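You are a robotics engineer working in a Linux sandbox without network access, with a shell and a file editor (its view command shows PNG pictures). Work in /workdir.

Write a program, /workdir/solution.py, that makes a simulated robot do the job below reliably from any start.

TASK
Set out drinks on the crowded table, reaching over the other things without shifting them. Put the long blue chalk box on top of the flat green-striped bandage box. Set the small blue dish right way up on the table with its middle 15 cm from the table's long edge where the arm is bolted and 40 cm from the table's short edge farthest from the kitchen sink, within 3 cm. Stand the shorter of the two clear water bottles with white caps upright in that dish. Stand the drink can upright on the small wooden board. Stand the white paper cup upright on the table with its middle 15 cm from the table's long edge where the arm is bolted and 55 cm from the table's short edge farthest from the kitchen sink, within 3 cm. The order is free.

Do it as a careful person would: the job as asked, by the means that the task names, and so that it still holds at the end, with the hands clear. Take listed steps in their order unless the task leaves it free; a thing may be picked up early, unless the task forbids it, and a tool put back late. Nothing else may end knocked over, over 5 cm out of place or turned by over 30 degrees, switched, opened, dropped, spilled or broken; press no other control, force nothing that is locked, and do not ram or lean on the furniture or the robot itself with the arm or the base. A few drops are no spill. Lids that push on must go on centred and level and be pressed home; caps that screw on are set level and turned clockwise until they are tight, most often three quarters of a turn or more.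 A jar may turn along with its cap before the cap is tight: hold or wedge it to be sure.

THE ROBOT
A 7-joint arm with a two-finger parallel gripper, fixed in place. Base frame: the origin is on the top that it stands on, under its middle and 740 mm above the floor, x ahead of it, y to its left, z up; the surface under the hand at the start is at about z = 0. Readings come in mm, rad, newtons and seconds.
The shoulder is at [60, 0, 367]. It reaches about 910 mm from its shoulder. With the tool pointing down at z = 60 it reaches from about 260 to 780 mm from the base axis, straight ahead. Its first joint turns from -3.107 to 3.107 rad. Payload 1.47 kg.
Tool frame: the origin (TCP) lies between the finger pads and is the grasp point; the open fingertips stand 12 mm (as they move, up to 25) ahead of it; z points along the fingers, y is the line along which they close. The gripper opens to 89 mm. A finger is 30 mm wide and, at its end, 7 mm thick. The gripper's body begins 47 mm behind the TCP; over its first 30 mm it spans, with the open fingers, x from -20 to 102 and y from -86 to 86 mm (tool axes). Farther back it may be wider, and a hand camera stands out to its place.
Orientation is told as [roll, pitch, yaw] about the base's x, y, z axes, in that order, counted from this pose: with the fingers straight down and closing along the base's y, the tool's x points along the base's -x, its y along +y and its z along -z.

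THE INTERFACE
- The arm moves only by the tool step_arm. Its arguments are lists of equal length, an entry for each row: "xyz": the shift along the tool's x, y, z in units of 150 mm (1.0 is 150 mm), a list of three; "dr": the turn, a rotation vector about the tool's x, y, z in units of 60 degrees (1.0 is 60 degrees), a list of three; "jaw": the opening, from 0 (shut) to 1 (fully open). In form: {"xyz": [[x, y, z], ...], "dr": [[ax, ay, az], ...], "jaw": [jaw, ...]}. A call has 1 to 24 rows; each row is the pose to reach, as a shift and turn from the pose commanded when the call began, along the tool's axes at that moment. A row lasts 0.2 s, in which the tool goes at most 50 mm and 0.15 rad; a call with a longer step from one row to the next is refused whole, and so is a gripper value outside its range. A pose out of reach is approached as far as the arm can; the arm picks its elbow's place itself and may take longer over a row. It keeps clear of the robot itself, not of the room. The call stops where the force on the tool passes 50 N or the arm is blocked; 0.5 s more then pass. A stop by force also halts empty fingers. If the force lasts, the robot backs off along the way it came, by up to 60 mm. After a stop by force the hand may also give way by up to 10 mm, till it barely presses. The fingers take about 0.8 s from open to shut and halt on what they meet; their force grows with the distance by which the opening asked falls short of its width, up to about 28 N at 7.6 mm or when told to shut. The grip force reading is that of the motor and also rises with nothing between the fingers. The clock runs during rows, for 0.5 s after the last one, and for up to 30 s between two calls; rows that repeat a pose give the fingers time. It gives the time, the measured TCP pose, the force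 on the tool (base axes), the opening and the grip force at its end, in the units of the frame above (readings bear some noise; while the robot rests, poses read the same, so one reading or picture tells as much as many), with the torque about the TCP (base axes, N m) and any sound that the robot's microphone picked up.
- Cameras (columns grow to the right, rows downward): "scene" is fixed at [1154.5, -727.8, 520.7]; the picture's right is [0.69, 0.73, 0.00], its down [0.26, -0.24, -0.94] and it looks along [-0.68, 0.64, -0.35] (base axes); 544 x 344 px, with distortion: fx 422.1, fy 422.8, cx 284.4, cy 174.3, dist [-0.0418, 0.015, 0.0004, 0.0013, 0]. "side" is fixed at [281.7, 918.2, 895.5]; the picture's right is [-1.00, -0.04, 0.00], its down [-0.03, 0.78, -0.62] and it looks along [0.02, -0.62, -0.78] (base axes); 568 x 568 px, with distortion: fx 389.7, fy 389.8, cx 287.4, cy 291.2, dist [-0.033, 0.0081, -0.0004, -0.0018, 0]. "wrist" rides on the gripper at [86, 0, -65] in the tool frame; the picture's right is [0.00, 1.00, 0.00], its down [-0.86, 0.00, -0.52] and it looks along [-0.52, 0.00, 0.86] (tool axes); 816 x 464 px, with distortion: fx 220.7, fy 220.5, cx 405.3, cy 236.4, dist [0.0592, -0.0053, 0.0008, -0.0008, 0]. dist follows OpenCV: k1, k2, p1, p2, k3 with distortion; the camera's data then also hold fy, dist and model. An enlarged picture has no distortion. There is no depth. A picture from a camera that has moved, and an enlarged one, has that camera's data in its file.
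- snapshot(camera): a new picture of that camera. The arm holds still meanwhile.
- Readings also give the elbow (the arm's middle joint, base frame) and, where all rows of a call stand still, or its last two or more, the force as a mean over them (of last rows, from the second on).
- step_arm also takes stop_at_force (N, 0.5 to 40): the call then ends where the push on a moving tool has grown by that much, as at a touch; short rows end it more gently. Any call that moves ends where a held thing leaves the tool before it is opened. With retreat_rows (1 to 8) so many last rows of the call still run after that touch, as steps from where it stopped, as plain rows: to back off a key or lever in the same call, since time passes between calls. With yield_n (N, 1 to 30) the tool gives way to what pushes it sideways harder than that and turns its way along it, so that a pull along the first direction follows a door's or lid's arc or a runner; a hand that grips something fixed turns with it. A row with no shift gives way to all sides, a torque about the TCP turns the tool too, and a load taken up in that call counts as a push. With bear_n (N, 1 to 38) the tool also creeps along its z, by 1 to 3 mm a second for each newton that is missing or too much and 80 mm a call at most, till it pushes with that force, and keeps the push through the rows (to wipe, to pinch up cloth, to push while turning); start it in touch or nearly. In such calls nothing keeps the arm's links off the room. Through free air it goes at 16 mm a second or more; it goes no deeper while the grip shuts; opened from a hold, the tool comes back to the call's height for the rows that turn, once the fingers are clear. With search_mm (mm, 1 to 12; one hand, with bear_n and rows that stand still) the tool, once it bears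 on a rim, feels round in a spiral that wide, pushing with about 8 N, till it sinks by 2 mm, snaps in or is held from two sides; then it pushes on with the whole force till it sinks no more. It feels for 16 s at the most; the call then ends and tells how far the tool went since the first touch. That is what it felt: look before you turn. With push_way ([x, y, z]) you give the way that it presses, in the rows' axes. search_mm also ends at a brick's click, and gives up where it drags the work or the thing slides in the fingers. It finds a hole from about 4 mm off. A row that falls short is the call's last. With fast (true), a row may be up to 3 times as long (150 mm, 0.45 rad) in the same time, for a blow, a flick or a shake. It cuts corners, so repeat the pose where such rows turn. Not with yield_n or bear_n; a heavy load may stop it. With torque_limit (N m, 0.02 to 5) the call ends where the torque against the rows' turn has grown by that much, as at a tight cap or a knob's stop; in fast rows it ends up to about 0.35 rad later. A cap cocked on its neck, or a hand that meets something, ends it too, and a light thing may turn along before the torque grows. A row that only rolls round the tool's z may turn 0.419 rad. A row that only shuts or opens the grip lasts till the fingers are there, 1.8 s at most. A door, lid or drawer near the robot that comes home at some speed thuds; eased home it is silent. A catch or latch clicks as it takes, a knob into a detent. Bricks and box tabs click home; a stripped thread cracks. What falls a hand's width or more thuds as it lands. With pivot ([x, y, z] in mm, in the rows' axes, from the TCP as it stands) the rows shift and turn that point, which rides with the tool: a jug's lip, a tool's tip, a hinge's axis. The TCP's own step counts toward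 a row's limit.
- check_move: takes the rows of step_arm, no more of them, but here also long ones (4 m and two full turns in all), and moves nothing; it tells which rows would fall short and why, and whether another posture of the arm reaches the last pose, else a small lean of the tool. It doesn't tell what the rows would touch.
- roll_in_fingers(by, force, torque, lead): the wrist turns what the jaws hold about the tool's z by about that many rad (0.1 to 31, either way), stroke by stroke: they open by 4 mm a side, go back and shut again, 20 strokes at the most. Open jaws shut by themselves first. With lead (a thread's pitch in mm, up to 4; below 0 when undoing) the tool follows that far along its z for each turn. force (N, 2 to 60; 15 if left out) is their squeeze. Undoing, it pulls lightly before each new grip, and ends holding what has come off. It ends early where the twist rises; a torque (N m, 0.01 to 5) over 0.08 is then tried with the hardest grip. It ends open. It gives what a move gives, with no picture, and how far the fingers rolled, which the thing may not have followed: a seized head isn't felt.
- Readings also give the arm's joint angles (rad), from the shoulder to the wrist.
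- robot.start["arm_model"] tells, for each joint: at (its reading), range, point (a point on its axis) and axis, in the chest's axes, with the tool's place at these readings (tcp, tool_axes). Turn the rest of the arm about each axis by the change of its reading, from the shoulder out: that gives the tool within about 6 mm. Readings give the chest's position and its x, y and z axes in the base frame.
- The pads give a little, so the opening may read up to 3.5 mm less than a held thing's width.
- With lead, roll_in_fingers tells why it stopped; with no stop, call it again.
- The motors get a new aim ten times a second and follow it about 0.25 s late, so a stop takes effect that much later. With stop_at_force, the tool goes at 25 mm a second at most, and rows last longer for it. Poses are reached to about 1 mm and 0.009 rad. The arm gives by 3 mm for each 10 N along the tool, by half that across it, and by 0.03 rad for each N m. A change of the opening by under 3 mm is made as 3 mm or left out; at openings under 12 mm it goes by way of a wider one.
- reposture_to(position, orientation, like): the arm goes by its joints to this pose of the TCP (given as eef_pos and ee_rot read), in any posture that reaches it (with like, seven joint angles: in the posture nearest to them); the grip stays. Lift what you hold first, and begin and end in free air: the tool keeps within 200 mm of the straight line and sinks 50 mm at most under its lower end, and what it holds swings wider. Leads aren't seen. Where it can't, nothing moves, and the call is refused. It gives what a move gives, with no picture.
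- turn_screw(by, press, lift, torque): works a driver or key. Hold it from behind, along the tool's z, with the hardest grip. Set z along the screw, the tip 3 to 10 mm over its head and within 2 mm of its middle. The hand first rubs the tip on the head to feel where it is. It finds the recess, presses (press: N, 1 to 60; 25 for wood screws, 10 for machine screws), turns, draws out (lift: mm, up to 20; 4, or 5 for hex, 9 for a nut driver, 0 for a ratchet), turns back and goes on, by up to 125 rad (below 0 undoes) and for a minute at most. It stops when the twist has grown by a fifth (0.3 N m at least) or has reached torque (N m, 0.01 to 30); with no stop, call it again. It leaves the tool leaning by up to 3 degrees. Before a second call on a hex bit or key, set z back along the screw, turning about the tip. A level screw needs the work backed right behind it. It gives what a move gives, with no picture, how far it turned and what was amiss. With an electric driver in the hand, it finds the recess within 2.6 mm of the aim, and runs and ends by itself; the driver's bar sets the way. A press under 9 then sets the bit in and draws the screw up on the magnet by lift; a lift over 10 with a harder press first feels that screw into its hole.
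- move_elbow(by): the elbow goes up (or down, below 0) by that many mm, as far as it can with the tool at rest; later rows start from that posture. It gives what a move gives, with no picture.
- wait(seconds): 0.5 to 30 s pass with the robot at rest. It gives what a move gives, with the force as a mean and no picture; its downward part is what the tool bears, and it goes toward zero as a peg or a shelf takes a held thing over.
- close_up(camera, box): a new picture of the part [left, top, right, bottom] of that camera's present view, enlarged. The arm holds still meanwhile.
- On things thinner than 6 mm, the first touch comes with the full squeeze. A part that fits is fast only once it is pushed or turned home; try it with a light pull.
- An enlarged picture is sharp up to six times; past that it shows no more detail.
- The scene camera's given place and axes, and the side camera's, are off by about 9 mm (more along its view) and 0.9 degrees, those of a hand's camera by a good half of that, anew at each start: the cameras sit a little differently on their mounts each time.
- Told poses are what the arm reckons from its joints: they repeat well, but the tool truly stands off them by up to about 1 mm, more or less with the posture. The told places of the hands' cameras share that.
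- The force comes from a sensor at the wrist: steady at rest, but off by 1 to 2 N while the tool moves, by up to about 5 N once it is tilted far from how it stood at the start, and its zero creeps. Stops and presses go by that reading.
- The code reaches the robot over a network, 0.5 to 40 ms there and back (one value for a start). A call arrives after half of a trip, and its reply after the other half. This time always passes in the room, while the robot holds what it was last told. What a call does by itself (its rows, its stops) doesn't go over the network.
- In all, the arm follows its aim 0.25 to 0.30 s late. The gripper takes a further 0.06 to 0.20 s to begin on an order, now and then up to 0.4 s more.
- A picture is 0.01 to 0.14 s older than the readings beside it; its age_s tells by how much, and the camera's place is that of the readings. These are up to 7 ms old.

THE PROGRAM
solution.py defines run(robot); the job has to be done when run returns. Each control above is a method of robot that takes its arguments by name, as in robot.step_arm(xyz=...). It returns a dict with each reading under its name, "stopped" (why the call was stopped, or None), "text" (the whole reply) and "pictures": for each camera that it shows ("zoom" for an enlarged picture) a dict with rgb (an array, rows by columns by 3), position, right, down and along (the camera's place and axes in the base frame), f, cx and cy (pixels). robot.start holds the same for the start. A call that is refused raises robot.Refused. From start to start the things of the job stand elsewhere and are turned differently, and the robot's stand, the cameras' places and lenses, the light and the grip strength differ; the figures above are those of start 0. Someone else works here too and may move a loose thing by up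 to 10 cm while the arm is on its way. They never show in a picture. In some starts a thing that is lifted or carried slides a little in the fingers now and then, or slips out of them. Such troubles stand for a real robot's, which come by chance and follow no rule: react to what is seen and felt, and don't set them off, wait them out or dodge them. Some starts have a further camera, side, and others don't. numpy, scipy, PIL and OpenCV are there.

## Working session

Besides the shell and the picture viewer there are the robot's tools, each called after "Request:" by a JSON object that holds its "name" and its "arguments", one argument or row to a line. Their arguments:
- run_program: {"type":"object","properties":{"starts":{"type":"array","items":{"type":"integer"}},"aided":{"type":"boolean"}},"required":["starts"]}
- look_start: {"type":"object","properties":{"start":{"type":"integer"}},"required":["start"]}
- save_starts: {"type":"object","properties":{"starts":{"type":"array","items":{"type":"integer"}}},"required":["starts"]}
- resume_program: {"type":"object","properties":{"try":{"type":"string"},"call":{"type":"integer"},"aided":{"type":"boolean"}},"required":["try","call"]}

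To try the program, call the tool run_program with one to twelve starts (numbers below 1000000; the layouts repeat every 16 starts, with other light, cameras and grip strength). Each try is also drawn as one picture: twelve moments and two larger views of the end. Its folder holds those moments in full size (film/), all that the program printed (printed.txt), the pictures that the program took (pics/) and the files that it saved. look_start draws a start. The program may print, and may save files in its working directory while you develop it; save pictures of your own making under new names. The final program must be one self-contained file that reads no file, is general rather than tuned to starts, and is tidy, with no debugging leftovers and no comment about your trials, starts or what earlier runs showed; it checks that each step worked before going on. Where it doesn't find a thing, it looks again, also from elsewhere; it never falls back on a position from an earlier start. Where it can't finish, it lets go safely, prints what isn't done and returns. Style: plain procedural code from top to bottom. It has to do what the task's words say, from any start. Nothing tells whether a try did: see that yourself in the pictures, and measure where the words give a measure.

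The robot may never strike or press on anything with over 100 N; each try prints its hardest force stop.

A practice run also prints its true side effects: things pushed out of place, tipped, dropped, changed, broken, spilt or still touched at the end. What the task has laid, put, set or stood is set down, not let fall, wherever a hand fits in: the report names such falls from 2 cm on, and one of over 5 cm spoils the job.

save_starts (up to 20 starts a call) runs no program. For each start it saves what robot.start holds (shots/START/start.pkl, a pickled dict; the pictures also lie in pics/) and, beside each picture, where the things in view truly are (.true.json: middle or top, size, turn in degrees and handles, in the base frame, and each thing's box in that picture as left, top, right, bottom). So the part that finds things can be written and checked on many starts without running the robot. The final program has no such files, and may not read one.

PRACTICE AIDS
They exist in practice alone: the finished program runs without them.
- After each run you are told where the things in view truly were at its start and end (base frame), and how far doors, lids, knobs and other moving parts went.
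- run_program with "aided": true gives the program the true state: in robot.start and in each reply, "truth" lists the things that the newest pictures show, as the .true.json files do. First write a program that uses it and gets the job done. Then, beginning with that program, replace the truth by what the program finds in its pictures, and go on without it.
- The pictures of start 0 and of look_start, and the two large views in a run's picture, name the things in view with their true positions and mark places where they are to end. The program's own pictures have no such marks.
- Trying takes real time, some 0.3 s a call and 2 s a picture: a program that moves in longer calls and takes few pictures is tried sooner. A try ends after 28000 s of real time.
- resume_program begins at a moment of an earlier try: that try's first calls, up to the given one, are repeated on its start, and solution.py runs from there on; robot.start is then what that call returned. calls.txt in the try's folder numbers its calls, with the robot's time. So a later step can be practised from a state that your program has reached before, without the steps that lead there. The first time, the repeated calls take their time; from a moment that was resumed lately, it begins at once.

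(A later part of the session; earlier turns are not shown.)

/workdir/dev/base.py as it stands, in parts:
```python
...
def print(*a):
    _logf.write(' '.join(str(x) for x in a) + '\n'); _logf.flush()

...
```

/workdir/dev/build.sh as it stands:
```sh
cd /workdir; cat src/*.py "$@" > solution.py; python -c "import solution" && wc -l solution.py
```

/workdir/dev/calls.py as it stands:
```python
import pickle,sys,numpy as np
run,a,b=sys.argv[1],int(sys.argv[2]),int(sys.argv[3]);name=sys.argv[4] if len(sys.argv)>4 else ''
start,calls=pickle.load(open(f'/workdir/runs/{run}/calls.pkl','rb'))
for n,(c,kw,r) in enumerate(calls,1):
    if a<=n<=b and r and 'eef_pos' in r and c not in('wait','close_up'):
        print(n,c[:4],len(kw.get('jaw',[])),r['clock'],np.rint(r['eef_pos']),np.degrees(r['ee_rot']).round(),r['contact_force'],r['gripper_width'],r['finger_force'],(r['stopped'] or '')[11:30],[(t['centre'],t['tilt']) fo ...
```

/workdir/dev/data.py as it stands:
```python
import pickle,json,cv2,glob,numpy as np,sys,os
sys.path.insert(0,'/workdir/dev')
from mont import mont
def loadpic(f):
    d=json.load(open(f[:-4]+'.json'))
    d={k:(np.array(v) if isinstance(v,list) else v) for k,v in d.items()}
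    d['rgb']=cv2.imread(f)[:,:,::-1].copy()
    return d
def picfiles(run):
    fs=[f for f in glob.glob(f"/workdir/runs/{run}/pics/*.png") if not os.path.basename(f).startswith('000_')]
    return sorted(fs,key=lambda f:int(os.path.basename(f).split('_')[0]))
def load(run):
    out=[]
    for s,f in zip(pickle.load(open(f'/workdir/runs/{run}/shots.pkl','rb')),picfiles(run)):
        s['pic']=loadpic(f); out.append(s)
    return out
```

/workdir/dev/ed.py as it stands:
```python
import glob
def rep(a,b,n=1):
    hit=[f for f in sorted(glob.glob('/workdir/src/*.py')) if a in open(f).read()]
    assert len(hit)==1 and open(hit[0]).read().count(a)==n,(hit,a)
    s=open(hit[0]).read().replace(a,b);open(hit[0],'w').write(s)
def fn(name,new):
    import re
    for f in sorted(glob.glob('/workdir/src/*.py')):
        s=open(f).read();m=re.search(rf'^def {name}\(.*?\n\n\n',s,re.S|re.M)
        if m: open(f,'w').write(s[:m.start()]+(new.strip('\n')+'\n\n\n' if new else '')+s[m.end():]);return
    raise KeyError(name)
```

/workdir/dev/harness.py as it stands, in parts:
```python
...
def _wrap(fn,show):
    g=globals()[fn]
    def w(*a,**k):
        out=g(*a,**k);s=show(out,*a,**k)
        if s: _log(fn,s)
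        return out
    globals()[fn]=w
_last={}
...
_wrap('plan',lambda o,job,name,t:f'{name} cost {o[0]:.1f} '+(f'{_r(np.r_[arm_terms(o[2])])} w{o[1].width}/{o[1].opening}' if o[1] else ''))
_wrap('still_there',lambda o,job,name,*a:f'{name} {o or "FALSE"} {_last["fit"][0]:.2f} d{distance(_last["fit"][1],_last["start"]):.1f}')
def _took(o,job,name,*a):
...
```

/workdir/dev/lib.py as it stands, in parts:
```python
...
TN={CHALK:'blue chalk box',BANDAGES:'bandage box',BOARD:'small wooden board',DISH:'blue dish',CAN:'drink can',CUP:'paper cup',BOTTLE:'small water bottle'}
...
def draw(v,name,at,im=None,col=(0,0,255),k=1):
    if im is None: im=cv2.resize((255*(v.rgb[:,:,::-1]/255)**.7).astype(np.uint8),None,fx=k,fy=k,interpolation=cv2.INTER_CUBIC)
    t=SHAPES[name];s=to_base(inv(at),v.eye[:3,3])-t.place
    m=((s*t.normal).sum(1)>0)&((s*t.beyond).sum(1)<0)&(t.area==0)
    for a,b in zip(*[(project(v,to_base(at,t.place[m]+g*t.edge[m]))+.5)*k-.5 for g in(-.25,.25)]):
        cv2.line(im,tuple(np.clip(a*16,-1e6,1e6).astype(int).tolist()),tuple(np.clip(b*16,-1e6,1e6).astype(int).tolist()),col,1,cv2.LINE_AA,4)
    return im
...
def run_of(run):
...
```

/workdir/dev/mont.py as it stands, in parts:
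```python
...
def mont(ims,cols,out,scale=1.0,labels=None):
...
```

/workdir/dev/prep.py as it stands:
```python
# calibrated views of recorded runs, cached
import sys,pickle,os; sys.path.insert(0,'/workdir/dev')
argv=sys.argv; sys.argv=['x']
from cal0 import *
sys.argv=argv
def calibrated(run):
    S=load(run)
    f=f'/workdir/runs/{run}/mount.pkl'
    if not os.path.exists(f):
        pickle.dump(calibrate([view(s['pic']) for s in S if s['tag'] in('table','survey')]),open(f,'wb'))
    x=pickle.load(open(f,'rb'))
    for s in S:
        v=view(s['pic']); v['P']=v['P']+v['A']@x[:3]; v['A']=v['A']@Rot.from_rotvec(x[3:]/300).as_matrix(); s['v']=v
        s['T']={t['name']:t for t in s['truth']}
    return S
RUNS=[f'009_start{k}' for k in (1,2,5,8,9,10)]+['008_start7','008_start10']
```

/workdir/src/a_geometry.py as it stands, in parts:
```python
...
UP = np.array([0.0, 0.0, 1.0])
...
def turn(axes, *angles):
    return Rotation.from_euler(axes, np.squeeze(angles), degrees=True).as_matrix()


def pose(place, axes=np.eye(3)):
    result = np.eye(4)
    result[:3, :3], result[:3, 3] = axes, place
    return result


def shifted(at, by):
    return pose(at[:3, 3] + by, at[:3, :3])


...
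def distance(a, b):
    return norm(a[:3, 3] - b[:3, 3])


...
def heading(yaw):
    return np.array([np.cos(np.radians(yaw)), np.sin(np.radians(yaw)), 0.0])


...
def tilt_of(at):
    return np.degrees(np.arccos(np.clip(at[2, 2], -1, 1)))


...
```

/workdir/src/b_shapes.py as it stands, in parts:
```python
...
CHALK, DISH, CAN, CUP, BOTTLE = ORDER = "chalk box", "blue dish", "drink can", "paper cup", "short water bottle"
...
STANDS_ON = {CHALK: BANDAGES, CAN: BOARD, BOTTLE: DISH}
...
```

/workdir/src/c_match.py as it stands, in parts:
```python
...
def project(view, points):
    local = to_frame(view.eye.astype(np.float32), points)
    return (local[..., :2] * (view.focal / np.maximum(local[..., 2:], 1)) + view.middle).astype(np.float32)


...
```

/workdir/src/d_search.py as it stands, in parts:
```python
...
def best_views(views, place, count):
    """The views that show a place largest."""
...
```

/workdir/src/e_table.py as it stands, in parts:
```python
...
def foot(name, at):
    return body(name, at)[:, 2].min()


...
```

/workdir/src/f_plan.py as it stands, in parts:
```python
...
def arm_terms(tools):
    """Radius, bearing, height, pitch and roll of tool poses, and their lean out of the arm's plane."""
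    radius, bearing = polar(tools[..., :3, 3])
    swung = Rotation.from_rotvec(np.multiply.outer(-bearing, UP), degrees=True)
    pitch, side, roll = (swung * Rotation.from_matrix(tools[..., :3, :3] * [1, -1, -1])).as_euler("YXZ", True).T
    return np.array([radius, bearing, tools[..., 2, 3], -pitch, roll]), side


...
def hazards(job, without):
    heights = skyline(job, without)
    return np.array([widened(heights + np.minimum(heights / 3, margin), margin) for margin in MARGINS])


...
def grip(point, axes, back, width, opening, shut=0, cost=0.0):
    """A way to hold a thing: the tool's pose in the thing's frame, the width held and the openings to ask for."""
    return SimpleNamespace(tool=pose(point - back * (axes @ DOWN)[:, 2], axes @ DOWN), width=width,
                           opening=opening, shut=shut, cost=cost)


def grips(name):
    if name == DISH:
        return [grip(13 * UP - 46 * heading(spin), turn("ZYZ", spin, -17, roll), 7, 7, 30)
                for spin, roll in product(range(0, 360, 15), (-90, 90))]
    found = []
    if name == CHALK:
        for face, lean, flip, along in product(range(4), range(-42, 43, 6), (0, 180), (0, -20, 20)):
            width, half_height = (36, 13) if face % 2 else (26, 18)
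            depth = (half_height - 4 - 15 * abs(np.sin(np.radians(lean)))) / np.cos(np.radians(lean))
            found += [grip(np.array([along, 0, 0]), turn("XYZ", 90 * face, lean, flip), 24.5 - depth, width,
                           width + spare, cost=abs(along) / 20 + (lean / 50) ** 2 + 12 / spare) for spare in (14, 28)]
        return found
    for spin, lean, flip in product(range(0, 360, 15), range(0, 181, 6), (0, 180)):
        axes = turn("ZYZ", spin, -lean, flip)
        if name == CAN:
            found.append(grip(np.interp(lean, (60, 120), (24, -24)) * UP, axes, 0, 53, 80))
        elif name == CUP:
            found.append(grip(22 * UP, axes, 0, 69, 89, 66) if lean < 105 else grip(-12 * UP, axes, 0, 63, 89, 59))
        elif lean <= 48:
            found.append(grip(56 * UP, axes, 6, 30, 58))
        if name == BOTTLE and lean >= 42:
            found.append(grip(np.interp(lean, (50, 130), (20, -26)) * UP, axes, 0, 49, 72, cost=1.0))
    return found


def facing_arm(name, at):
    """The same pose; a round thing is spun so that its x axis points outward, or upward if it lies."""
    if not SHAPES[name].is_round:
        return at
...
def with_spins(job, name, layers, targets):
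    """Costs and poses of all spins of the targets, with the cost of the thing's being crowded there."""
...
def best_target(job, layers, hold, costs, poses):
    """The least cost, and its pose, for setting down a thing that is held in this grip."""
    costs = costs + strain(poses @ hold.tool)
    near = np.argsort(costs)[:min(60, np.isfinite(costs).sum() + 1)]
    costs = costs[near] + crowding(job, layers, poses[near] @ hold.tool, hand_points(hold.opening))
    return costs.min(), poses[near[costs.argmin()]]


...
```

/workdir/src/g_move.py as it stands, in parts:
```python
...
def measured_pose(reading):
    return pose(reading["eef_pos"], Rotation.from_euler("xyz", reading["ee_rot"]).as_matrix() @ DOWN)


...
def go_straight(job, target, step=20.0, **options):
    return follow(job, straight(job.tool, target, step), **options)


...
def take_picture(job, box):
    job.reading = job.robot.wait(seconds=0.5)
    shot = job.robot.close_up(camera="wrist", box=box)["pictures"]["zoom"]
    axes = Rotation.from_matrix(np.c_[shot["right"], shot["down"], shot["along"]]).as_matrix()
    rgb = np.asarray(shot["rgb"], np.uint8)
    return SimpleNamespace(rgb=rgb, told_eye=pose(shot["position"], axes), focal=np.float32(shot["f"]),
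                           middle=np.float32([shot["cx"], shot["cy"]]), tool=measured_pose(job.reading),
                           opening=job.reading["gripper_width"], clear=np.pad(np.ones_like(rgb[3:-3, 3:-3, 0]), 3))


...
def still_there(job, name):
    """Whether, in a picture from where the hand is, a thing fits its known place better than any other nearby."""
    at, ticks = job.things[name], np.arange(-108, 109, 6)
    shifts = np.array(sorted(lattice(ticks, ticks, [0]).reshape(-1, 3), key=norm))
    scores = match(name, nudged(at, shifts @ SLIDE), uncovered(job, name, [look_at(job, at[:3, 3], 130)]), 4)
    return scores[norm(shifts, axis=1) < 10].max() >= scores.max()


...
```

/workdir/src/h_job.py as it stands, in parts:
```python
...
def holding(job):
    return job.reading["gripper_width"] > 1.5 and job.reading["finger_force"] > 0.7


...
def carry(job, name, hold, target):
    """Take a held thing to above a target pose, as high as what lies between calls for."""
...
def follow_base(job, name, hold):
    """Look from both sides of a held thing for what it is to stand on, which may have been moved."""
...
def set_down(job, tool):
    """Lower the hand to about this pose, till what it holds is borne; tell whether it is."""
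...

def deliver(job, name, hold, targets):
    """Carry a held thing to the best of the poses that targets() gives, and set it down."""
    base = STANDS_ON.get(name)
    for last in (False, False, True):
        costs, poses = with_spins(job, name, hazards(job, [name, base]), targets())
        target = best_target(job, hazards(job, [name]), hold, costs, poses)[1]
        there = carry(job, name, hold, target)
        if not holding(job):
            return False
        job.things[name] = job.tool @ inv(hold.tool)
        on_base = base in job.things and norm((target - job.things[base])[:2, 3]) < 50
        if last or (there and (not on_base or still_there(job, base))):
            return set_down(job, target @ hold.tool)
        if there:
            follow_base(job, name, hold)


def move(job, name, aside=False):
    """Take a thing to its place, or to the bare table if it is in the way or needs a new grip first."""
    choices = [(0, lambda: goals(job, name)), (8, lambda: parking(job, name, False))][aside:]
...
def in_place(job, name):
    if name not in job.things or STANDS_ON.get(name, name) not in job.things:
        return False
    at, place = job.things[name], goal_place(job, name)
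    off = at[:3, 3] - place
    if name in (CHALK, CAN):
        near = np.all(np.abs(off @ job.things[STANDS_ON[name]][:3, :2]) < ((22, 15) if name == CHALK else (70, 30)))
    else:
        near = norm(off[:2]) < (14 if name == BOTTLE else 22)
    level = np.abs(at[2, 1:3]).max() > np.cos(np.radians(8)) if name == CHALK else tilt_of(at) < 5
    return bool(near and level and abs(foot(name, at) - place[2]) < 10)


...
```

```bash
cd /workdir && python - <<'E'
exec(open('dev/ed.py').read())
fn('grips','''
def grips(name):
    """The ways to hold a thing. The dish is pinched by its wall, and so is the soft cup unless it has fallen."""
    found = []
    if name == CHALK:
        for face, lean, flip, along in product(range(4), range(-42, 43, 6), (0, 180), (0, -20, 20)):
            width, half_height = (36, 13) if face % 2 else (26, 18)
            depth = (half_height - 4 - 15 * abs(np.sin(np.radians(lean)))) / np.cos(np.radians(lean))
            found += [grip(np.array([along, 0, 0]), turn("XYZ", 90 * face, lean, flip), 24.5 - depth, width,
                           width + spare, cost=abs(along) / 20 + (lean / 50) ** 2 + 12 / spare) for spare in (14, 28)]
    for spin, flip in product(range(0, 360, 15), (0, 180)):
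        if name == DISH:
            found.append(grip(13 * UP - 46 * heading(spin), turn("ZYZ", spin, -17, flip + 90), 7, 7, 30))
        if name == CUP:
            found += [grip(20 * UP - 35 * heading(spin), turn("ZYZ", spin, -11, flip + 90) @ turn("y", lean), 0, 7, 32,
                           cost=abs(lean) / 30) for lean in range(-30, 31, 10)]
        for lean in range(0, 181, 6):
            axes = turn("ZYZ", spin, -lean, flip)
            if name == CAN:
                found.append(grip(np.interp(lean, (60, 120), (24, -24)) * UP, axes, 0, 53, 80))
            if name == CUP and lean >= 30:
                found.append(grip(-5 * UP, axes, 0, 62, 89, shut=58, cost=4.0))
            if name == BOTTLE and lean <= 48:
                found.append(grip(56 * UP, axes, 6, 30, 58))
            if name == BOTTLE and lean >= 42:
                found.append(grip(np.interp(lean, (50, 130), (20, -26)) * UP, axes, 0, 49, 72, cost=1.0))
    return found
''')
fn('deliver','''
def deliver(job, name, hold, targets):
    """Carry a held thing to the best of the poses that targets() gives and set it down; tell whether it got there."""
    base = STANDS_ON.get(name)
    for attempt in range(6):
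        costs, poses = with_spins(job, name, hazards(job, [name, base]), targets())
        target = best_target(job, hazards(job, [name]), hold, costs, poses)[1]
        there = carry(job, name, hold, target)
        if not holding(job):
            return False
        job.things[name] = job.tool @ inv(hold.tool)
        on_base = base in job.things and norm((target - job.things[base])[:2, 3]) < 50
        if there and (attempt > 1 or not on_base or still_there(job, base)):
            return set_down(job, target @ hold.tool)
        if there:
            follow_base(job, name, hold)
    go_straight(job, shifted(job.tool, -foot(name, job.things[name]) * UP), 4, stop_at_force=2)
    return False
''')
rep('''        job.reading = job.robot.wait(seconds=0.5)
        if abs(job.tool''','''        job.reading = job.robot.wait(seconds=0.5)
        if not holding(job):
            break
        if abs(job.tool''')
rep("else tilt_of(at) < 5","else tilt_of(at) < 7")
s=open('dev/harness.py').read()
s=s.replace('''_wrap('still_there',lambda o,job,name,*a:f'{name} {o or "FALSE"} {_last["fit"][0]:.2f} d{distance(_last["fit"][1],_last["start"]):.1f}')''','''_wrap('match',lambda o,n,p,*a:_last.update(m=o,p=p))
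_wrap('still_there',lambda o,job,name,*a:f'{name} {o or "FALSE"} {_last["m"].max():.2f} d{distance(_last["p"][0],_last["p"][_last["m"].argmax()]):.1f}')''')
open('dev/harness.py','w').write(s)
E
sh dev/build.sh dev/harness.py
```

```text
1238 solution.py
```

Request:
{"name": "run_program", "arguments": {
  "starts": [103,121,127,138,129,200,201,202],
  "aided": true
}}

```text
start 103: the program ran to its end; ended at 483 s after 386 calls; force stops 0; side effects: none; picture: runs/015_start103/film.png
truly, at the start (base frame, mm): blue chalk box middle [519.0, -226.0, 43.0], turned -2.0 degrees; bandage box middle [768.0, -216.0, 31.0], turned -12.0 degrees; blue dish middle [608.0, -218.0, 24.0], turned 0.0 degrees; bare table strip top [220.0, 0.0, 0.0], turned 0.0 degrees; small water bottle middle [826.0, -312.0, 63.0], turned -50.0 degrees; drink can middle [273.0, -130.0, 53.0], turned -9.0 degrees; small wooden board middle [548.0, -222.0, 6.0], turned 0.0 degrees; paper cup middle [493.0, -626.0, 80.0], turned -27.0 degrees; low grey mug middle [410.0, -351.0, 32.0], turned 25.0 degrees; white mug middle [371.0, -455.0, 42.0], turned -173.0 degrees; green cup middle [511.0, -382.0, 29.0], turned 55.0 degrees; toothbrush middle [469.0, -500.0, 69.0], turned 27.0 degrees; vitamin bottle cap middle [352.0, -521.0, 71.0], turned 105.0 degrees; red tin lid middle [449.0, -505.0, 52.0], turned to -0.0 degrees (shut 0.0, open 108.0); green cup middle [251.0, -423.0, 29.0], turned 176.0 degrees; red tin middle [449.0, -505.0, 19.0], turned 29.0 degrees
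truly, at the end (base frame, mm): blue chalk box middle [764.0, -216.0, 59.0], turned -12.0 degrees; bandage box middle [768.0, -216.0, 31.0], turned -12.0 degrees; blue dish middle [455.0, -27.0, 13.0], turned 20.0 degrees; bare table strip top [220.0, 0.0, 0.0], turned 0.0 degrees; small water bottle middle [456.0, -28.0, 67.0], turned -33.0 degrees; drink can middle [548.0, -223.0, 64.0], turned -2.0 degrees; small wooden board middle [548.0, -222.0, 6.0], turned 0.0 degrees; paper cup middle [306.0, -27.0, 35.0], turned -133.0 degrees; small water bottle cap middle [456.0, -28.0, 128.0], turned -33.0 degrees; red wooden block middle [679.0, -232.0, 21.0], turned 0.0 degrees; large glasses case lid middle [647.0, -368.0, 45.0], turned to -0.0 degrees (shut 0.0, open 108.0); white memo pad middle [766.0, -226.0, 10.0], turned -8.0 degrees; large glasses case middle [647.0, -368.0, 14.0], turned -62.0 degrees; green cup middle [511.0, -382.0, 29.0], turned 55.0 degrees; water bottle cap middle [814.0, -438.0, 186.0], turned -35.0 degrees; green cup middle [766.0, -387.0, 29.0], turned -117.0 degrees
truly, parts that move: red tin lid turns from 0 (shut) to 108 (open) degrees: -0 at the start, -0 to -0 on the way, -0 at the end; flashlight switch slides from 0 (shut) to 7 (open) mm: -0 at the start, -0 to -0 on the way, -0 at the end; thick catalog cover turns from 0 (shut) to 175 (open) degrees: -0 at the start, -0 to -0 on the way, -0 at the end; large glasses case lid turns from 0 (shut) to 108 (open) degrees: -0 at the start, -0 to -0 on the way, -0 at the end; phone lid turns from 0 (shut) to 155 (open) degrees: -0 at the start, -0 to -0 on the way, -0 at the end
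The chalk box is in its place.
The blue dish is in its place.
The drink can is in its place.
The paper cup is in its place.
The short water bottle is in its place.

start 121: the program ran to its end; ended at 436 s after 338 calls; force stops 0; side effects: none; picture: runs/015_start121/film.png
truly, at the start (base frame, mm): blue chalk box middle [226.0, 469.0, 43.0], turned 88.0 degrees; bandage box middle [216.0, 718.0, 31.0], turned 78.0 degrees; blue dish middle [218.0, 558.0, 24.0], turned 90.0 degrees; bare table strip top [0.0, 170.0, 0.0], turned 90.0 degrees; small water bottle middle [312.0, 776.0, 63.0], turned 40.0 degrees; drink can middle [242.0, 181.0, 53.0], turned 23.0 degrees; small wooden board middle [222.0, 498.0, 6.0], turned 90.0 degrees; paper cup middle [626.0, 443.0, 80.0], turned 63.0 degrees; low grey mug middle [351.0, 360.0, 32.0], turned 115.0 degrees; green cup middle [382.0, 461.0, 29.0], turned 145.0 degrees; toothbrush middle [500.0, 419.0, 69.0], turned 117.0 degrees; white mug middle [455.0, 321.0, 42.0], turned -83.0 degrees; red tin lid middle [505.0, 399.0, 52.0], turned to -0.0 degrees (shut 0.0, open 108.0); vitamin bottle cap middle [521.0, 302.0, 71.0], turned -165.0 degrees; large glasses case lid middle [368.0, 597.0, 45.0], turned to -0.0 degrees (shut 0.0, open 108.0); red tin middle [505.0, 399.0, 19.0], turned 119.0 degrees
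truly, at the end (base frame, mm): blue chalk box middle [216.0, 717.0, 59.0], turned 78.0 degrees; bandage box middle [216.0, 718.0, 31.0], turned 78.0 degrees; blue dish middle [27.0, 406.0, 13.0], turned 112.0 degrees; bare table strip top [0.0, 170.0, 0.0], turned 90.0 degrees; small water bottle middle [29.0, 406.0, 67.0], turned 63.0 degrees; drink can middle [223.0, 497.0, 64.0], turned 49.0 degrees; small wooden board middle [222.0, 498.0, 6.0], turned 90.0 degrees; paper cup middle [27.0, 273.0, 35.0], turned -27.0 degrees; red wooden block middle [232.0, 629.0, 21.0], turned 90.0 degrees; small water bottle cap middle [29.0, 406.0, 128.0], turned 63.0 degrees; large glasses case lid middle [368.0, 597.0, 45.0], turned to -0.0 degrees (shut 0.0, open 108.0); white memo pad middle [226.0, 716.0, 10.0], turned 82.0 degrees; large glasses case middle [368.0, 597.0, 14.0], turned 28.0 degrees; green cup middle [382.0, 461.0, 29.0], turned 145.0 degrees; water bottle cap middle [438.0, 764.0, 186.0], turned 55.0 degrees; green cup middle [386.0, 716.0, 29.0], turned -27.0 degrees
truly, parts that move: red tin lid turns from 0 (shut) to 108 (open) degrees: -0 at the start, -0 to -0 on the way, -0 at the end; large glasses case lid turns from 0 (shut) to 108 (open) degrees: -0 at the start, -0 to -0 on the way, -0 at the end; flashlight switch slides from 0 (shut) to 7 (open) mm: -0 at the start, -0 to -0 on the way, -0 at the end; small glasses case lid turns from 0 (shut) to 108 (open) degrees: -0 at the start, -0 to -0 on the way, -0 at the end; thick catalog cover turns from 0 (shut) to 175 (open) degrees: -0 at the start, -0 to -0 on the way, -0 at the end; phone lid turns from 0 (shut) to 155 (open) degrees: -0 at the start, -0 to -0 on the way, -0 at the end
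The chalk box is in its place.
The blue dish is in its place.
The drink can is in its place.
The paper cup is in its place.
The short water bottle is in its place.

start 127: the program ran to its end; ended at 430 s after 341 calls; force stops 0; side effects: none; picture: runs/015_start127/film.png
truly, at the start (base frame, mm): blue chalk box middle [526.0, 207.0, 43.0], turned 43.0 degrees; bandage box middle [696.0, 390.0, 31.0], turned 33.0 degrees; blue dish middle [584.0, 276.0, 24.0], turned 45.0 degrees; bare table strip top [156.0, 156.0, 0.0], turned 45.0 degrees; small water bottle middle [805.0, 363.0, 63.0], turned -5.0 degrees; drink can middle [307.0, -13.0, 53.0], turned -54.0 degrees; small wooden board middle [544.0, 231.0, 6.0], turned 45.0 degrees; paper cup middle [791.0, -94.0, 80.0], turned 18.0 degrees
truly, at the end (base frame, mm): blue chalk box middle [694.0, 389.0, 59.0], turned 33.0 degrees; bandage box middle [696.0, 390.0, 31.0], turned 33.0 degrees; blue dish middle [338.0, 302.0, 13.0], turned 65.0 degrees; bare table strip top [156.0, 156.0, 0.0], turned 45.0 degrees; small water bottle middle [338.0, 304.0, 67.0], turned 17.0 degrees; drink can middle [544.0, 229.0, 64.0], turned -26.0 degrees; small wooden board middle [544.0, 231.0, 6.0], turned 45.0 degrees; paper cup middle [233.0, 197.0, 35.0], turned -78.0 degrees; red wooden block middle [644.0, 316.0, 21.0], turned 45.0 degrees; small water bottle cap middle [338.0, 304.0, 128.0], turned 17.0 degrees; large glasses case lid middle [718.0, 197.0, 45.0], turned to -0.0 degrees (shut 0.0, open 108.0); white memo pad middle [701.0, 382.0, 10.0], turned 37.0 degrees; large glasses case middle [718.0, 197.0, 14.0], turned -17.0 degrees; green cup middle [632.0, 91.0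, 29.0], turned 100.0 degrees; water bottle cap middle [885.0, 266.0, 186.0], turned 10.0 degrees; green cup middle [815.0, 268.0, 29.0], turned -72.0 degrees
truly, parts that move: flashlight switch slides from 0 (shut) to 7 (open) mm: -0 at the start, -0 to -0 on the way, -0 at the end; red tin lid turns from 0 (shut) to 108 (open) degrees: -0 at the start, -0 to -0 on the way, -0 at the end; thick catalog cover turns from 0 (shut) to 175 (open) degrees: -0 at the start, -0 to -0 on the way, -0 at the end; large glasses case lid turns from 0 (shut) to 108 (open) degrees: -0 at the start, -0 to -0 on the way, -0 at the end; phone lid turns from 0 (shut) to 155 (open) degrees: -0 at the start, -0 to -0 on the way, -0 at the end
The chalk box is in its place.
The blue dish is in its place.
The drink can is in its place.
The paper cup is in its place.
The short water bottle is in its place.

start 138: the program ran to its end; ended at 969 s after 699 calls; force stops 0; side effects: none; picture: runs/015_start138/film.png
truly, at the start (base frame, mm): blue chalk box middle [469.0, -226.0, 43.0], turned -2.0 degrees; bandage box middle [718.0, -216.0, 31.0], turned -12.0 degrees; blue dish middle [558.0, -218.0, 24.0], turned 0.0 degrees; bare table strip top [170.0, 0.0, 0.0], turned 0.0 degrees; small water bottle middle [776.0, -312.0, 63.0], turned -50.0 degrees; drink can middle [159.0, -160.0, 53.0], turned 68.0 degrees; small wooden board middle [498.0, -222.0, 6.0], turned 0.0 degrees; paper cup middle [443.0, -626.0, 80.0], turned -27.0 degrees; marker cap middle [118.0, -425.0, 72.0], turned -69.0 degrees; vitamin bottle cap middle [302.0, -521.0, 71.0], turned 105.0 degrees; green cup middle [201.0, -423.0, 29.0], turned 176.0 degrees; flashlight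 switch middle [175.0, -537.0, 60.0], slid to -0.0 (shut 0.0, open 7.0); white mug middle [321.0, -455.0, 42.0], turned -173.0 degrees; low grey mug middle [360.0, -351.0, 32.0], turned 25.0 degrees; flashlight middle [181.0, -547.0, 47.0], turned 101.0 degrees; green marker middle [84.0, -442.0, 47.0], turned -69.0 degrees
truly, at the end (base frame, mm): blue chalk box middle [716.0, -216.0, 59.0], turned -12.0 degrees; bandage box middle [718.0, -216.0, 31.0], turned -12.0 degrees; blue dish middle [415.0, -28.0, 13.0], turned -158.0 degrees; bare table strip top [170.0, 0.0, 0.0], turned 0.0 degrees; small water bottle middle [415.0, -30.0, 67.0], turned -31.0 degrees; drink can middle [160.0, -161.0, 53.0], turned 68.0 degrees; small wooden board middle [498.0, -222.0, 6.0], turned 0.0 degrees; paper cup middle [257.0, -29.0, 35.0], turned -110.0 degrees; small water bottle cap middle [415.0, -30.0, 128.0], turned -31.0 degrees; red wooden block middle [629.0, -232.0, 21.0], turned 0.0 degrees; large glasses case lid middle [597.0, -368.0, 45.0], turned to -0.0 degrees (shut 0.0, open 108.0); white memo pad middle [716.0, -226.0, 10.0], turned -8.0 degrees; large glasses case middle [597.0, -368.0, 14.0], turned -62.0 degrees; green cup middle [461.0, -382.0, 29.0], turned 55.0 degrees; water bottle cap middle [764.0, -438.0, 186.0], turned -35.0 degrees; green cup middle [716.0, -387.0, 29.0], turned -117.0 degrees
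truly, parts that move: flashlight switch slides from 0 (shut) to 7 (open) mm: -0 at the start, -0 to -0 on the way, -0 at the end; red tin lid turns from 0 (shut) to 108 (open) degrees: -0 at the start, -0 to -0 on the way, -0 at the end; thick catalog cover turns from 0 (shut) to 175 (open) degrees: -0 at the start, -0 to -0 on the way, -0 at the end; large glasses case lid turns from 0 (shut) to 108 (open) degrees: -0 at the start, -0 to -0 on the way, -0 at the end; phone lid turns from 0 (shut) to 155 (open) degrees: -0 at the start, -0 to -0 on the way, -0 at the end
The chalk box is in its place.
The blue dish is in its place.
Not done: the drink can is not in its place.
The paper cup is in its place.
The short water bottle is in its place.

start 129: the program ran to its end; ended at 470 s after 378 calls; force stops 0; side effects: none; picture: runs/015_start129/film.png
truly, at the start (base frame, mm): blue chalk box middle [491.0, 172.0, 43.0], turned 43.0 degrees; bandage box middle [661.0, 355.0, 31.0], turned 33.0 degrees; blue dish middle [549.0, 240.0, 24.0], turned 45.0 degrees; bare table strip top [120.0, 120.0, 0.0], turned 45.0 degrees; small water bottle middle [769.0, 328.0, 63.0], turned -5.0 degrees; drink can middle [307.0, 109.0, 53.0], turned -79.0 degrees; small wooden board middle [509.0, 195.0, 6.0], turned 45.0 degrees; paper cup middle [756.0, -130.0, 80.0], turned 18.0 degrees; vitamin bottle cap middle [582.0, -155.0, 71.0], turned 150.0 degrees; marker cap middle [384.0, -217.0, 72.0], turned -24.0 degrees; white mug middle [549.0, -95.0, 42.0], turned -128.0 degrees; green cup middle [441.0, -157.0, 29.0], turned -139.0 degrees; low grey mug middle [503.0, 6.0, 32.0], turned 70.0 degrees; flashlight switch middle [503.0,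 -256.0, 60.0], slid to -0.0 (shut 0.0, open 7.0); toothbrush middle [649.0, -57.0, 69.0], turned 72.0 degrees; red tin lid middle [640.0, -75.0, 52.0], turned to -0.0 degrees (shut 0.0, open 108.0)
truly, at the end (base frame, mm): blue chalk box middle [658.0, 355.0, 59.0], turned 33.0 degrees; bandage box middle [660.0, 355.0, 31.0], turned 33.0 degrees; blue dish middle [304.0, 270.0, 13.0], turned 37.0 degrees; bare table strip top [120.0, 120.0, 0.0], turned 45.0 degrees; small water bottle middle [305.0, 273.0, 67.0], turned 31.0 degrees; drink can middle [509.0, 196.0, 64.0], turned -79.0 degrees; small wooden board middle [509.0, 195.0, 6.0], turned 45.0 degrees; paper cup middle [207.0, 164.0, 35.0], turned -161.0 degrees; red wooden block middle [609.0, 281.0, 21.0], turned 45.0 degrees; small water bottle cap middle [305.0, 273.0, 128.0], turned 31.0 degrees; large glasses case lid middle [682.0, 162.0, 45.0], turned to -0.0 degrees (shut 0.0, open 108.0); white memo pad middle [666.0, 346.0, 10.0], turned 37.0 degrees; large glasses case middle [682.0, 162.0, 14.0], turned -17.0 degrees; green cup middle [596.0, 55.0, 29.0], turned 100.0 degrees; water bottle cap middle [850.0, 230.0, 186.0], turned 10.0 degrees; green cup middle [779.0, 232.0, 29.0], turned -72.0 degrees
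truly, parts that move: flashlight switch slides from 0 (shut) to 7 (open) mm: -0 at the start, -0 to -0 on the way, -0 at the end; red tin lid turns from 0 (shut) to 108 (open) degrees: -0 at the start, -0 to -0 on the way, -0 at the end; thick catalog cover turns from 0 (shut) to 175 (open) degrees: -0 at the start, -0 to -0 on the way, -0 at the end; large glasses case lid turns from 0 (shut) to 108 (open) degrees: -0 at the start, -0 to -0 on the way, -0 at the end; phone lid turns from 0 (shut) to 155 (open) degrees: -0 at the start, -0 to -0 on the way, -0 at the end
The chalk box is in its place.
The blue dish is in its place.
The drink can is in its place.
The paper cup is in its place.
The short water bottle is in its place.

start 200: the program ran to its end; ended at 415 s after 338 calls; force stops 0; side effects: none; picture: runs/015_start200/film.png
truly, at the start (base frame, mm): blue chalk box middle [469.0, -226.0, 43.0], turned -2.0 degrees; bandage box middle [718.0, -216.0, 31.0], turned -12.0 degrees; blue dish middle [558.0, -218.0, 24.0], turned 0.0 degrees; bare table strip top [170.0, 0.0, 0.0], turned 0.0 degrees; small water bottle middle [776.0, -312.0, 63.0], turned -50.0 degrees; drink can middle [216.0, -175.0, 53.0], turned 90.0 degrees; small wooden board middle [498.0, -222.0, 6.0], turned 0.0 degrees; paper cup middle [443.0, -626.0, 80.0], turned -27.0 degrees; red wooden block middle [629.0, -232.0, 21.0], turned 0.0 degrees; white memo pad middle [716.0, -226.0, 10.0], turned -8.0 degrees; low grey mug middle [360.0, -351.0, 32.0], turned 25.0 degrees; large glasses case lid middle [597.0, -368.0, 45.0], turned to -0.0 degrees (shut 0.0, open 108.0); green cup middle [461.0, -382.0, 29.0], turned 55.0 degrees; large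 glasses case middle [597.0, -368.0, 14.0], turned -62.0 degrees; small water bottle cap middle [776.0, -312.0, 124.0], turned -50.0 degrees
truly, at the end (base frame, mm): blue chalk box middle [717.0, -213.0, 59.0], turned -12.0 degrees; bandage box middle [718.0, -216.0, 31.0], turned -12.0 degrees; blue dish middle [405.0, -23.0, 13.0], turned -159.0 degrees; small water bottle middle [406.0, -22.0, 67.0], turned -30.0 degrees; drink can middle [498.0, -220.0, 64.0], turned 92.0 degrees; small wooden board middle [498.0, -222.0, 6.0], turned 0.0 degrees; paper cup middle [256.0, -23.0, 35.0], turned -125.0 degrees; small water bottle cap middle [406.0, -22.0, 128.0], turned -30.0 degrees; red wooden block middle [629.0, -232.0, 21.0], turned 0.0 degrees; large glasses case lid middle [597.0, -368.0, 45.0], turned to -0.0 degrees (shut 0.0, open 108.0); white memo pad middle [716.0, -226.0, 10.0], turned -8.0 degrees; large glasses case middle [597.0, -368.0, 14.0], turned -62.0 degrees; green cup middle [461.0, -382.0, 29.0], turned 55.0 degrees; water bottle cap middle [764.0, -438.0, 186.0], turned -35.0 degrees; green cup middle [716.0, -387.0, 29.0], turned -117.0 degrees; low grey mug middle [360.0, -351.0, 32.0], turned 25.0 degrees
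truly, parts that move: large glasses case lid turns from 0 (shut) to 108 (open) degrees: -0 at the start, -0 to -0 on the way, -0 at the end; flashlight switch slides from 0 (shut) to 7 (open) mm: -0 at the start, -0 to -0 on the way, -0 at the end; red tin lid turns from 0 (shut) to 108 (open) degrees: -0 at the start, -0 to -0 on the way, -0 at the end; thick catalog cover turns from 0 (shut) to 175 (open) degrees: -0 at the start, -0 to -0 on the way, -0 at the end; phone lid turns from 0 (shut) to 155 (open) degrees: -0 at the start, -0 to -0 on the way, -0 at the end
The chalk box is in its place.
The blue dish is in its place.
The drink can is in its place.
The paper cup is in its place.
The short water bottle is in its place.

start 201: the program ran to its end; ended at 454 s after 367 calls; force stops 0; side effects: none; picture: runs/015_start201/film.png
truly, at the start (base frame, mm): blue chalk box middle [226.0, 469.0, 43.0], turned 88.0 degrees; bandage box middle [216.0, 718.0, 31.0], turned 78.0 degrees; blue dish middle [218.0, 558.0, 24.0], turned 90.0 degrees; bare table strip top [0.0, 170.0, 0.0], turned 90.0 degrees; small water bottle middle [312.0, 776.0, 63.0], turned 40.0 degrees; drink can middle [242.0, 181.0, 53.0], turned 23.0 degrees; small wooden board middle [222.0, 498.0, 6.0], turned 90.0 degrees; paper cup middle [626.0, 443.0, 80.0], turned 63.0 degrees
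truly, at the end (base frame, mm): blue chalk box middle [214.0, 716.0, 59.0], turned 78.0 degrees; bandage box middle [216.0, 718.0, 31.0], turned 78.0 degrees; blue dish middle [24.0, 405.0, 13.0], turned 115.0 degrees; bare table strip top [0.0, 170.0, 0.0], turned 90.0 degrees; small water bottle middle [22.0, 409.0, 67.0], turned 68.0 degrees; drink can middle [221.0, 500.0, 64.0], turned 47.0 degrees; small wooden board middle [222.0, 498.0, 6.0], turned 90.0 degrees; paper cup middle [25.0, 270.0, 35.0], turned -95.0 degrees; red wooden block middle [232.0, 629.0, 21.0], turned 90.0 degrees; small water bottle cap middle [22.0, 409.0, 128.0], turned 68.0 degrees; large glasses case lid middle [368.0, 597.0, 45.0], turned to -0.0 degrees (shut 0.0, open 108.0); white memo pad middle [226.0, 716.0, 10.0], turned 82.0 degrees; large glasses case middle [368.0, 597.0, 14.0], turned 28.0 degrees; green cup middle [382.0, 461.0, 29.0], turned 145.0 degrees; water bottle cap middle [438.0, 764.0, 186.0], turned 55.0 degrees; green cup middle [386.0, 716.0, 29.0], turned -27.0 degrees
truly, parts that move: flashlight switch slides from 0 (shut) to 7 (open) mm: -0 at the start, -0 to -0 on the way, -0 at the end; small glasses case lid turns from 0 (shut) to 108 (open) degrees: -0 at the start, -0 to -0 on the way, -0 at the end; red tin lid turns from 0 (shut) to 108 (open) degrees: -0 at the start, -0 to -0 on the way, -0 at the end; thick catalog cover turns from 0 (shut) to 175 (open) degrees: -0 at the start, -0 to -0 on the way, -0 at the end; large glasses case lid turns from 0 (shut) to 108 (open) degrees: -0 at the start, -0 to -0 on the way, -0 at the end; phone lid turns from 0 (shut) to 155 (open) degrees: -0 at the start, -0 to -0 on the way, -0 at the end
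The chalk box is in its place.
The blue dish is in its place.
The drink can is in its place.
The paper cup is in its place.
The short water bottle is in its place.

start 202: the program ran to its end; ended at 840 s after 607 calls; force stops 0; side effects: none; picture: runs/015_start202/film.png
truly, at the start (base frame, mm): blue chalk box middle [469.0, -226.0, 43.0], turned -2.0 degrees; bandage box middle [718.0, -216.0, 31.0], turned -12.0 degrees; blue dish middle [558.0, -218.0, 24.0], turned 0.0 degrees; small water bottle middle [776.0, -312.0, 63.0], turned -50.0 degrees; drink can middle [159.0, -160.0, 53.0], turned 68.0 degrees; small wooden board middle [498.0, -222.0, 6.0], turned 0.0 degrees; paper cup middle [443.0, -626.0, 80.0], turned -27.0 degrees; red wooden block middle [629.0, -232.0, 21.0], turned 0.0 degrees; low grey mug middle [360.0, -351.0, 32.0], turned 25.0 degrees; large glasses case lid middle [597.0, -368.0, 45.0], turned to -0.0 degrees (shut 0.0, open 108.0)
truly, at the end (base frame, mm): blue chalk box middle [715.0, -217.0, 59.0], turned -12.0 degrees; bandage box middle [718.0, -216.0, 31.0], turned -12.0 degrees; blue dish middle [412.0, -28.0, 13.0], turned -161.0 degrees; small water bottle middle [411.0, -30.0, 67.0], turned -31.0 degrees; drink can middle [159.0, -160.0, 53.0], turned 68.0 degrees; small wooden board middle [498.0, -222.0, 6.0], turned 0.0 degrees; paper cup middle [256.0, -27.0, 35.0], turned -112.0 degrees; small water bottle cap middle [411.0, -30.0, 128.0], turned -31.0 degrees; red wooden block middle [629.0, -232.0, 21.0], turned 0.0 degrees; large glasses case lid middle [597.0, -368.0, 45.0], turned to -0.0 degrees (shut 0.0, open 108.0); white memo pad middle [716.0, -226.0, 10.0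], turned -8.0 degrees; large glasses case middle [597.0, -368.0, 14.0], turned -62.0 degrees; green cup middle [461.0, -382.0, 29.0], turned 55.0 degrees; water bottle cap middle [764.0, -438.0, 186.0], turned -35.0 degrees; green cup middle [716.0, -387.0, 29.0], turned -117.0 degrees; low grey mug middle [360.0, -351.0, 32.0], turned 25.0 degrees
truly, parts that move: large glasses case lid turns from 0 (shut) to 108 (open) degrees: -0 at the start, -0 to -0 on the way, -0 at the end; flashlight switch slides from 0 (shut) to 7 (open) mm: -0 at the start, -0 to -0 on the way, -0 at the end; red tin lid turns from 0 (shut) to 108 (open) degrees: -0 at the start, -0 to -0 on the way, -0 at the end; thick catalog cover turns from 0 (shut) to 175 (open) degrees: -0 at the start, -0 to -0 on the way, -0 at the end; phone lid turns from 0 (shut) to 155 (open) degrees: -0 at the start, -0 to -0 on the way, -0 at the end
The chalk box is in its place.
The blue dish is in its place.
Not done: the drink can is not in its place.
The paper cup is in its place.
The short water bottle is in its place.
```

```bash
cd /workdir; grep "drink can\|SHORT\|REFUSED\|stopped" runs/015_start202/log.txt | grep -v "search\|work_on" | sed -n 3,12p | cut -c1-170; echo; for k in 103 121 127 129 200 201; do grep "FALSE\|NOT FOUND\|SHORT\|REFUSED\|moved\|lookalike\|held thing" runs/015_start$k/log.txt | cut -c1-110 | sed "s/^/$k /" | head -4; done
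```

```text
137 p35  187s REFUSED reposture_to it found no way there; nothing moved
148 p38  204s plan drink can cost 9.4 [189,-59,79,-9,-121,-16] w53/80
148 p38  204s plan drink can cost 9.4 [189,-59,79,-9,-121,-16] w53/80
149 p38  204s REFUSED reposture_to it found no way there; nothing moved
156 p39  222s still_there drink can True 0.43 d0.0
157 p39  224s arrived SHORT [0,1,34] q[-1.4,-0.3,0.7,3.1,-0.0,0.6,2.4]
160 p39  228s take drink can FALSE w79.6 ff0.0 q[-0.9,-0.8,0.2,2.9,-0.1,1.3,2.3]
161 p39  228s REFUSED reposture_to it found no way there; nothing moved
182 p45  254s REFUSED reposture_to it found no way there; nothing moved
193 p48  271s plan drink can cost 9.6 [189,-58,76,-9,59,-16] w53/80

103  66 p20  100s    stopped: stopped in row 9: the held thing lef [511,-227,104] F [-0.3,0.1,-0.2] w 0.0
103  66 p20  100s carry FALSE
103 108 p31  156s REFUSED reposture_to it found no way there; nothing moved
127  66 p20  103s REFUSED reposture_to it found no way there; nothing moved
127 199 p49  276s    moved: paper cup [-3,-1,0] tilt 1
129 193 p49  266s    moved: paper cup [-3,1,0] tilt 1
129 200 p49  276s    stopped: the held thing left the tool; the co [309,209,152] F [0.4,0.2,-0.1] w 0.0
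129 200 p49  276s carry FALSE
200 196 p49  262s    moved: paper cup [1,4,0] tilt 1
201 189 p47  252s    moved: paper cup [4,-37,0] tilt 0
201 191 p48  253s still_there paper cup FALSE 0.47 d36.5
201 194 p48  258s take paper cup FALSE w31.7 ff0.0 q[0.7,0.6,0.0,1.5,-0.1,0.9,-1.2]
201 221 p56  290s    moved: paper cup [-3,-1,0] tilt 1
```

```bash
cd /workdir && grep -i "can" runs/009_start10/printed.txt | head -5 | cut -c1-200; python - <<'E'
import pickle,numpy as np
exec(open('/workdir/dev/lib.py').read())
for run in ('015_start202','015_start103','015_start127'):
    start,calls=pickle.load(open(f'/workdir/runs/{run}/calls.pkl','rb'));last=start;c=0
    for n,(name,kw,r) in enumerate(calls,1):
        if r is None and c<4:
            c+=1;print(run[9:],n,np.r_[arm_terms(measured_pose(last))].round(),np.round(last['joint angles'],1),'->',np.r_[arm_terms(measured_pose(dict(eef_pos=kw['position'],ee_rot=kw['orientation'])))].round(),np.round(kw['like'],1))
        elif r and 'eef_pos' in r: last=r
print([j['range'] for j in start['arm_model']['joints']] if 'joints' in start['arm_model'] else start['arm_model'].keys())
job=run_of('015_start202');out=[]
for v in job.V(36,37,38,39):
    at=pose(v.T[TN[CAN]]['centre']);im=draw(v,CAN,at)
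    for z in (0,65,100):
        for q in project(v,np.array([(135,y,z) for y in range(-215,0,10)]+[(x,-215,z) for x in range(0,135,10)],float)): cv2.circle(im,tuple(np.clip(q,-1e4,1e4).astype(int).tolist()),2,(255,255*(z>0),255*(z==65)),-1)
    out.append(cv2.resize(im,None,fx=.7,fy=.7,interpolation=cv2.INTER_AREA))
mont(out,2,'/workdir/tmp/a.png')
E
```

```text
202 137 [331. -27. 256.  11.   0.   0.] [-0.5 -0.5 -0.   2.8 -0.   0.7  0. ] -> [260. -73. 255.  -0.   0.   0.] [-1.3 -0.7  0.   2.8  0.   1.  -0. ]
202 149 [300. -58. 255.   6.   0.   0.] [-1.  -0.6 -0.   2.8 -0.   0.8  0. ] -> [ 189.  -59.  255.   -9. -121.   -0.] [-1.  -0.9  0.   2.9  0.   1.3  2.1]
202 161 [ 189.  -58.  255.   -9. -121.  -15.] [-0.9 -0.8  0.2  2.9 -0.1  1.3  2.3] -> [260. -73. 255.  -0.  -0.   0.] [-1.3 -0.7  0.   2.8  0.   1.  -0. ]
202 182 [332. -27. 255.  11.   0.  -0.] [-0.5 -0.5 -0.   2.8 -0.   0.7  0. ] -> [260. -73. 255.  -0.  -0.   0.] [-1.3 -0.7  0.   2.8  0.   1.  -0. ]
103 108 [506. -27. 135.  31.  21.  12.] [-0.8  0.4  0.4  2.2  1.8  0.1 -2.3] -> [507. -27. 135.  31.  21.   0.] [-0.5  0.4  0.   2.5  0.  -0.3 -0.4]
127 66 [501.  24. 136.  32.  17.   9.] [ 0.3  0.4  0.2  2.2  2.1  0.1 -2.3] -> [501.  24. 136.  32.  17.  -0.] [ 0.4  0.4  0.   2.6  0.  -0.3 -0.3]
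dict_keys(['at', 'range', 'point', 'axis', 'slides', 'tcp', 'tool_axes'])
```

View /workdir/tmp/a.png

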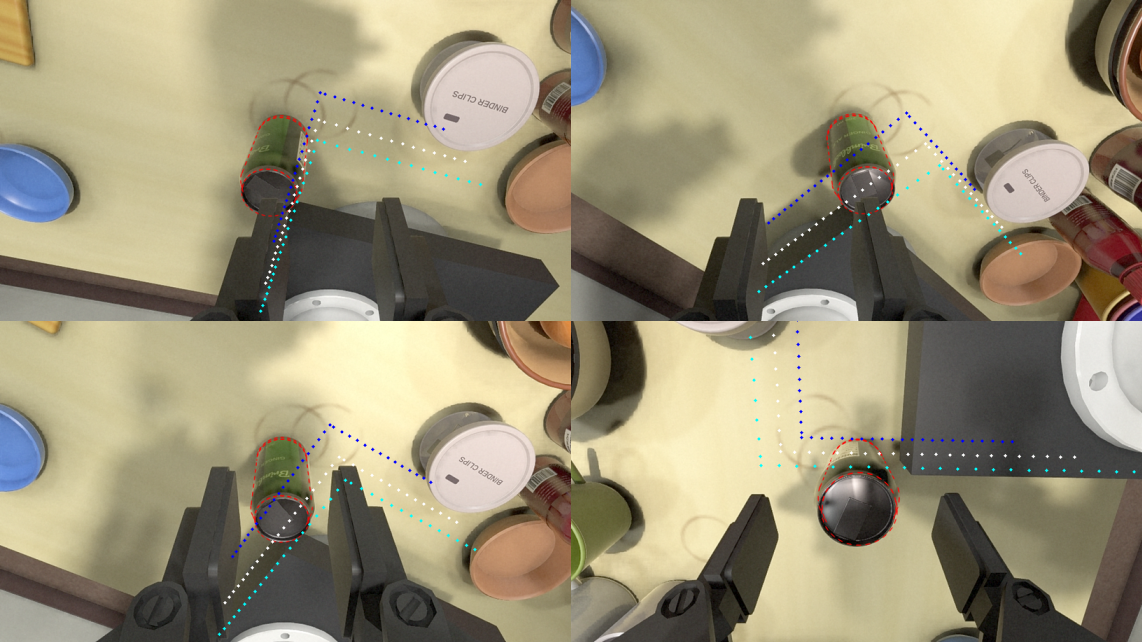

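```bash
cd /workdir && python - <<'E'
exec(open('/workdir/dev/lib.py').read())
out=[]
for run,ks in (('015_start202',(36,39)),('015_start121',None),('015_start200',None)):
  job=run_of(run)
  if ks is None:
    A=job.V(*range(4,len(job.S),1)) if 0 else [SimpleNamespace(**vars(s),eye=s.told_eye) for s in job.S[1:]]
    ks=[v.n for v in best_views(A,np.array([135,200,80.]),8)[::7]]
  for v in job.V(*ks):
    im=(255*(v.rgb[:,:,::-1]/255)**.6).astype(np.uint8)
    for z in (65,100):
        for q in project(v,np.array([(138,y,z) for y in range(-115,216,10)]+[(x,y,z) for x in range(-42,139,10) for y in(-115,215)],float)): cv2.circle(im,tuple(np.clip(q,-1e4,1e4).astype(int).tolist()),2,(255,255,255*(z==65)),-1)
    out.append(cv2.resize(im,None,fx=.55,fy=.55,interpolation=cv2.INTER_AREA))
mont(out,3,'/workdir/tmp/a.png')
E
python dev/calls.py 015_start129 193 203 'paper cup'; grep -A3 "^200" runs/015_start129/log.txt | cut -c1-110
```

```text
193 step 2 265.6 [ 722. -113.  100.] [  11.    0. -115.] [0.8, 0.0, 0.2] 7.0 25.3  [([753.0, -129.0, 80.0], 1)]
194 step 10 268.2 [ 722. -114.  159.] [  11.    0. -115.] [0.8, 0.0, -0.2] 7.0 24.9  [([753.0, -129.0, 139.0], 1)]
195 repo 0 269.1 [ 723. -113.  159.] [  10.    3. -115.] [0.9, 0.2, 0.0] 7.0 24.4  [([753.0, -127.0, 138.0], 3)]
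196 repo 0 270.3 [662.   3. 160.] [   6.    4. -131.] [0.7, 0.2, -0.2] 7.0 25.2  [([688.0, -17.0, 137.0], 7)]
197 repo 0 271.6 [584.  95. 212.] [   1.    3. -146.] [0.3, 0.4, -0.1] 7.0 25.3  [([602.0, 70.0, 187.0], 10)]
198 repo 0 272.9 [494. 161. 215.] [   0.   -0. -161.] [0.7, -0.2, -0.3] 7.0 25.0  [([503.0, 132.0, 189.0], 10)]
199 repo 0 275.0 [400. 198. 216.] [   2.   -3. -176.] [0.3, -0.1, -0.1] 7.0 24.8  [([399.0, 167.0, 191.0], 9)]
200 repo 0 276.5 [309. 209. 152.] [  6.  -4. 168.] [0.4, 0.2, -0.1] 0.0 20.5 ing left the tool;  [([332.0, 167.0, 35.0], 0)]
201 step 2 277.8 [309. 209. 152.] [  6.  -5. 168.] [0.3, 0.2, -0.1] 31.8 0.1  [([332.0, 167.0, 35.0], 0)]
202 step 5 279.4 [310. 213. 197.] [  6.  -5. 168.] [0.2, -0.1, -0.1] 31.8 0.0  [([332.0, 167.0, 35.0], 0)]
203 step 3 281.3 [310. 213. 255.] [  6.  -5. 168.] [0.3, 0.0, -0.1] 31.8 0.1  [([332.0, 167.0, 35.0], 0)]
200 p49  276s    stopped: the held thing left the tool; the co [309,209,152] F [0.4,0.2,-0.1] w 0.0
200 p49  276s carry FALSE
212 p52  289s search paper cup r140 fallen 0.50 [331,168,34] t0 err[-1.4,1.2,-1.0] T0 | 0.38 d70
221 p55  297s search paper cup r140 fallen 0.44 [331,168,35] t0 err[-1.1,1.4,0.5] T0 | 0.35 d67
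221 p55  297s work_on paper cup -> False
```

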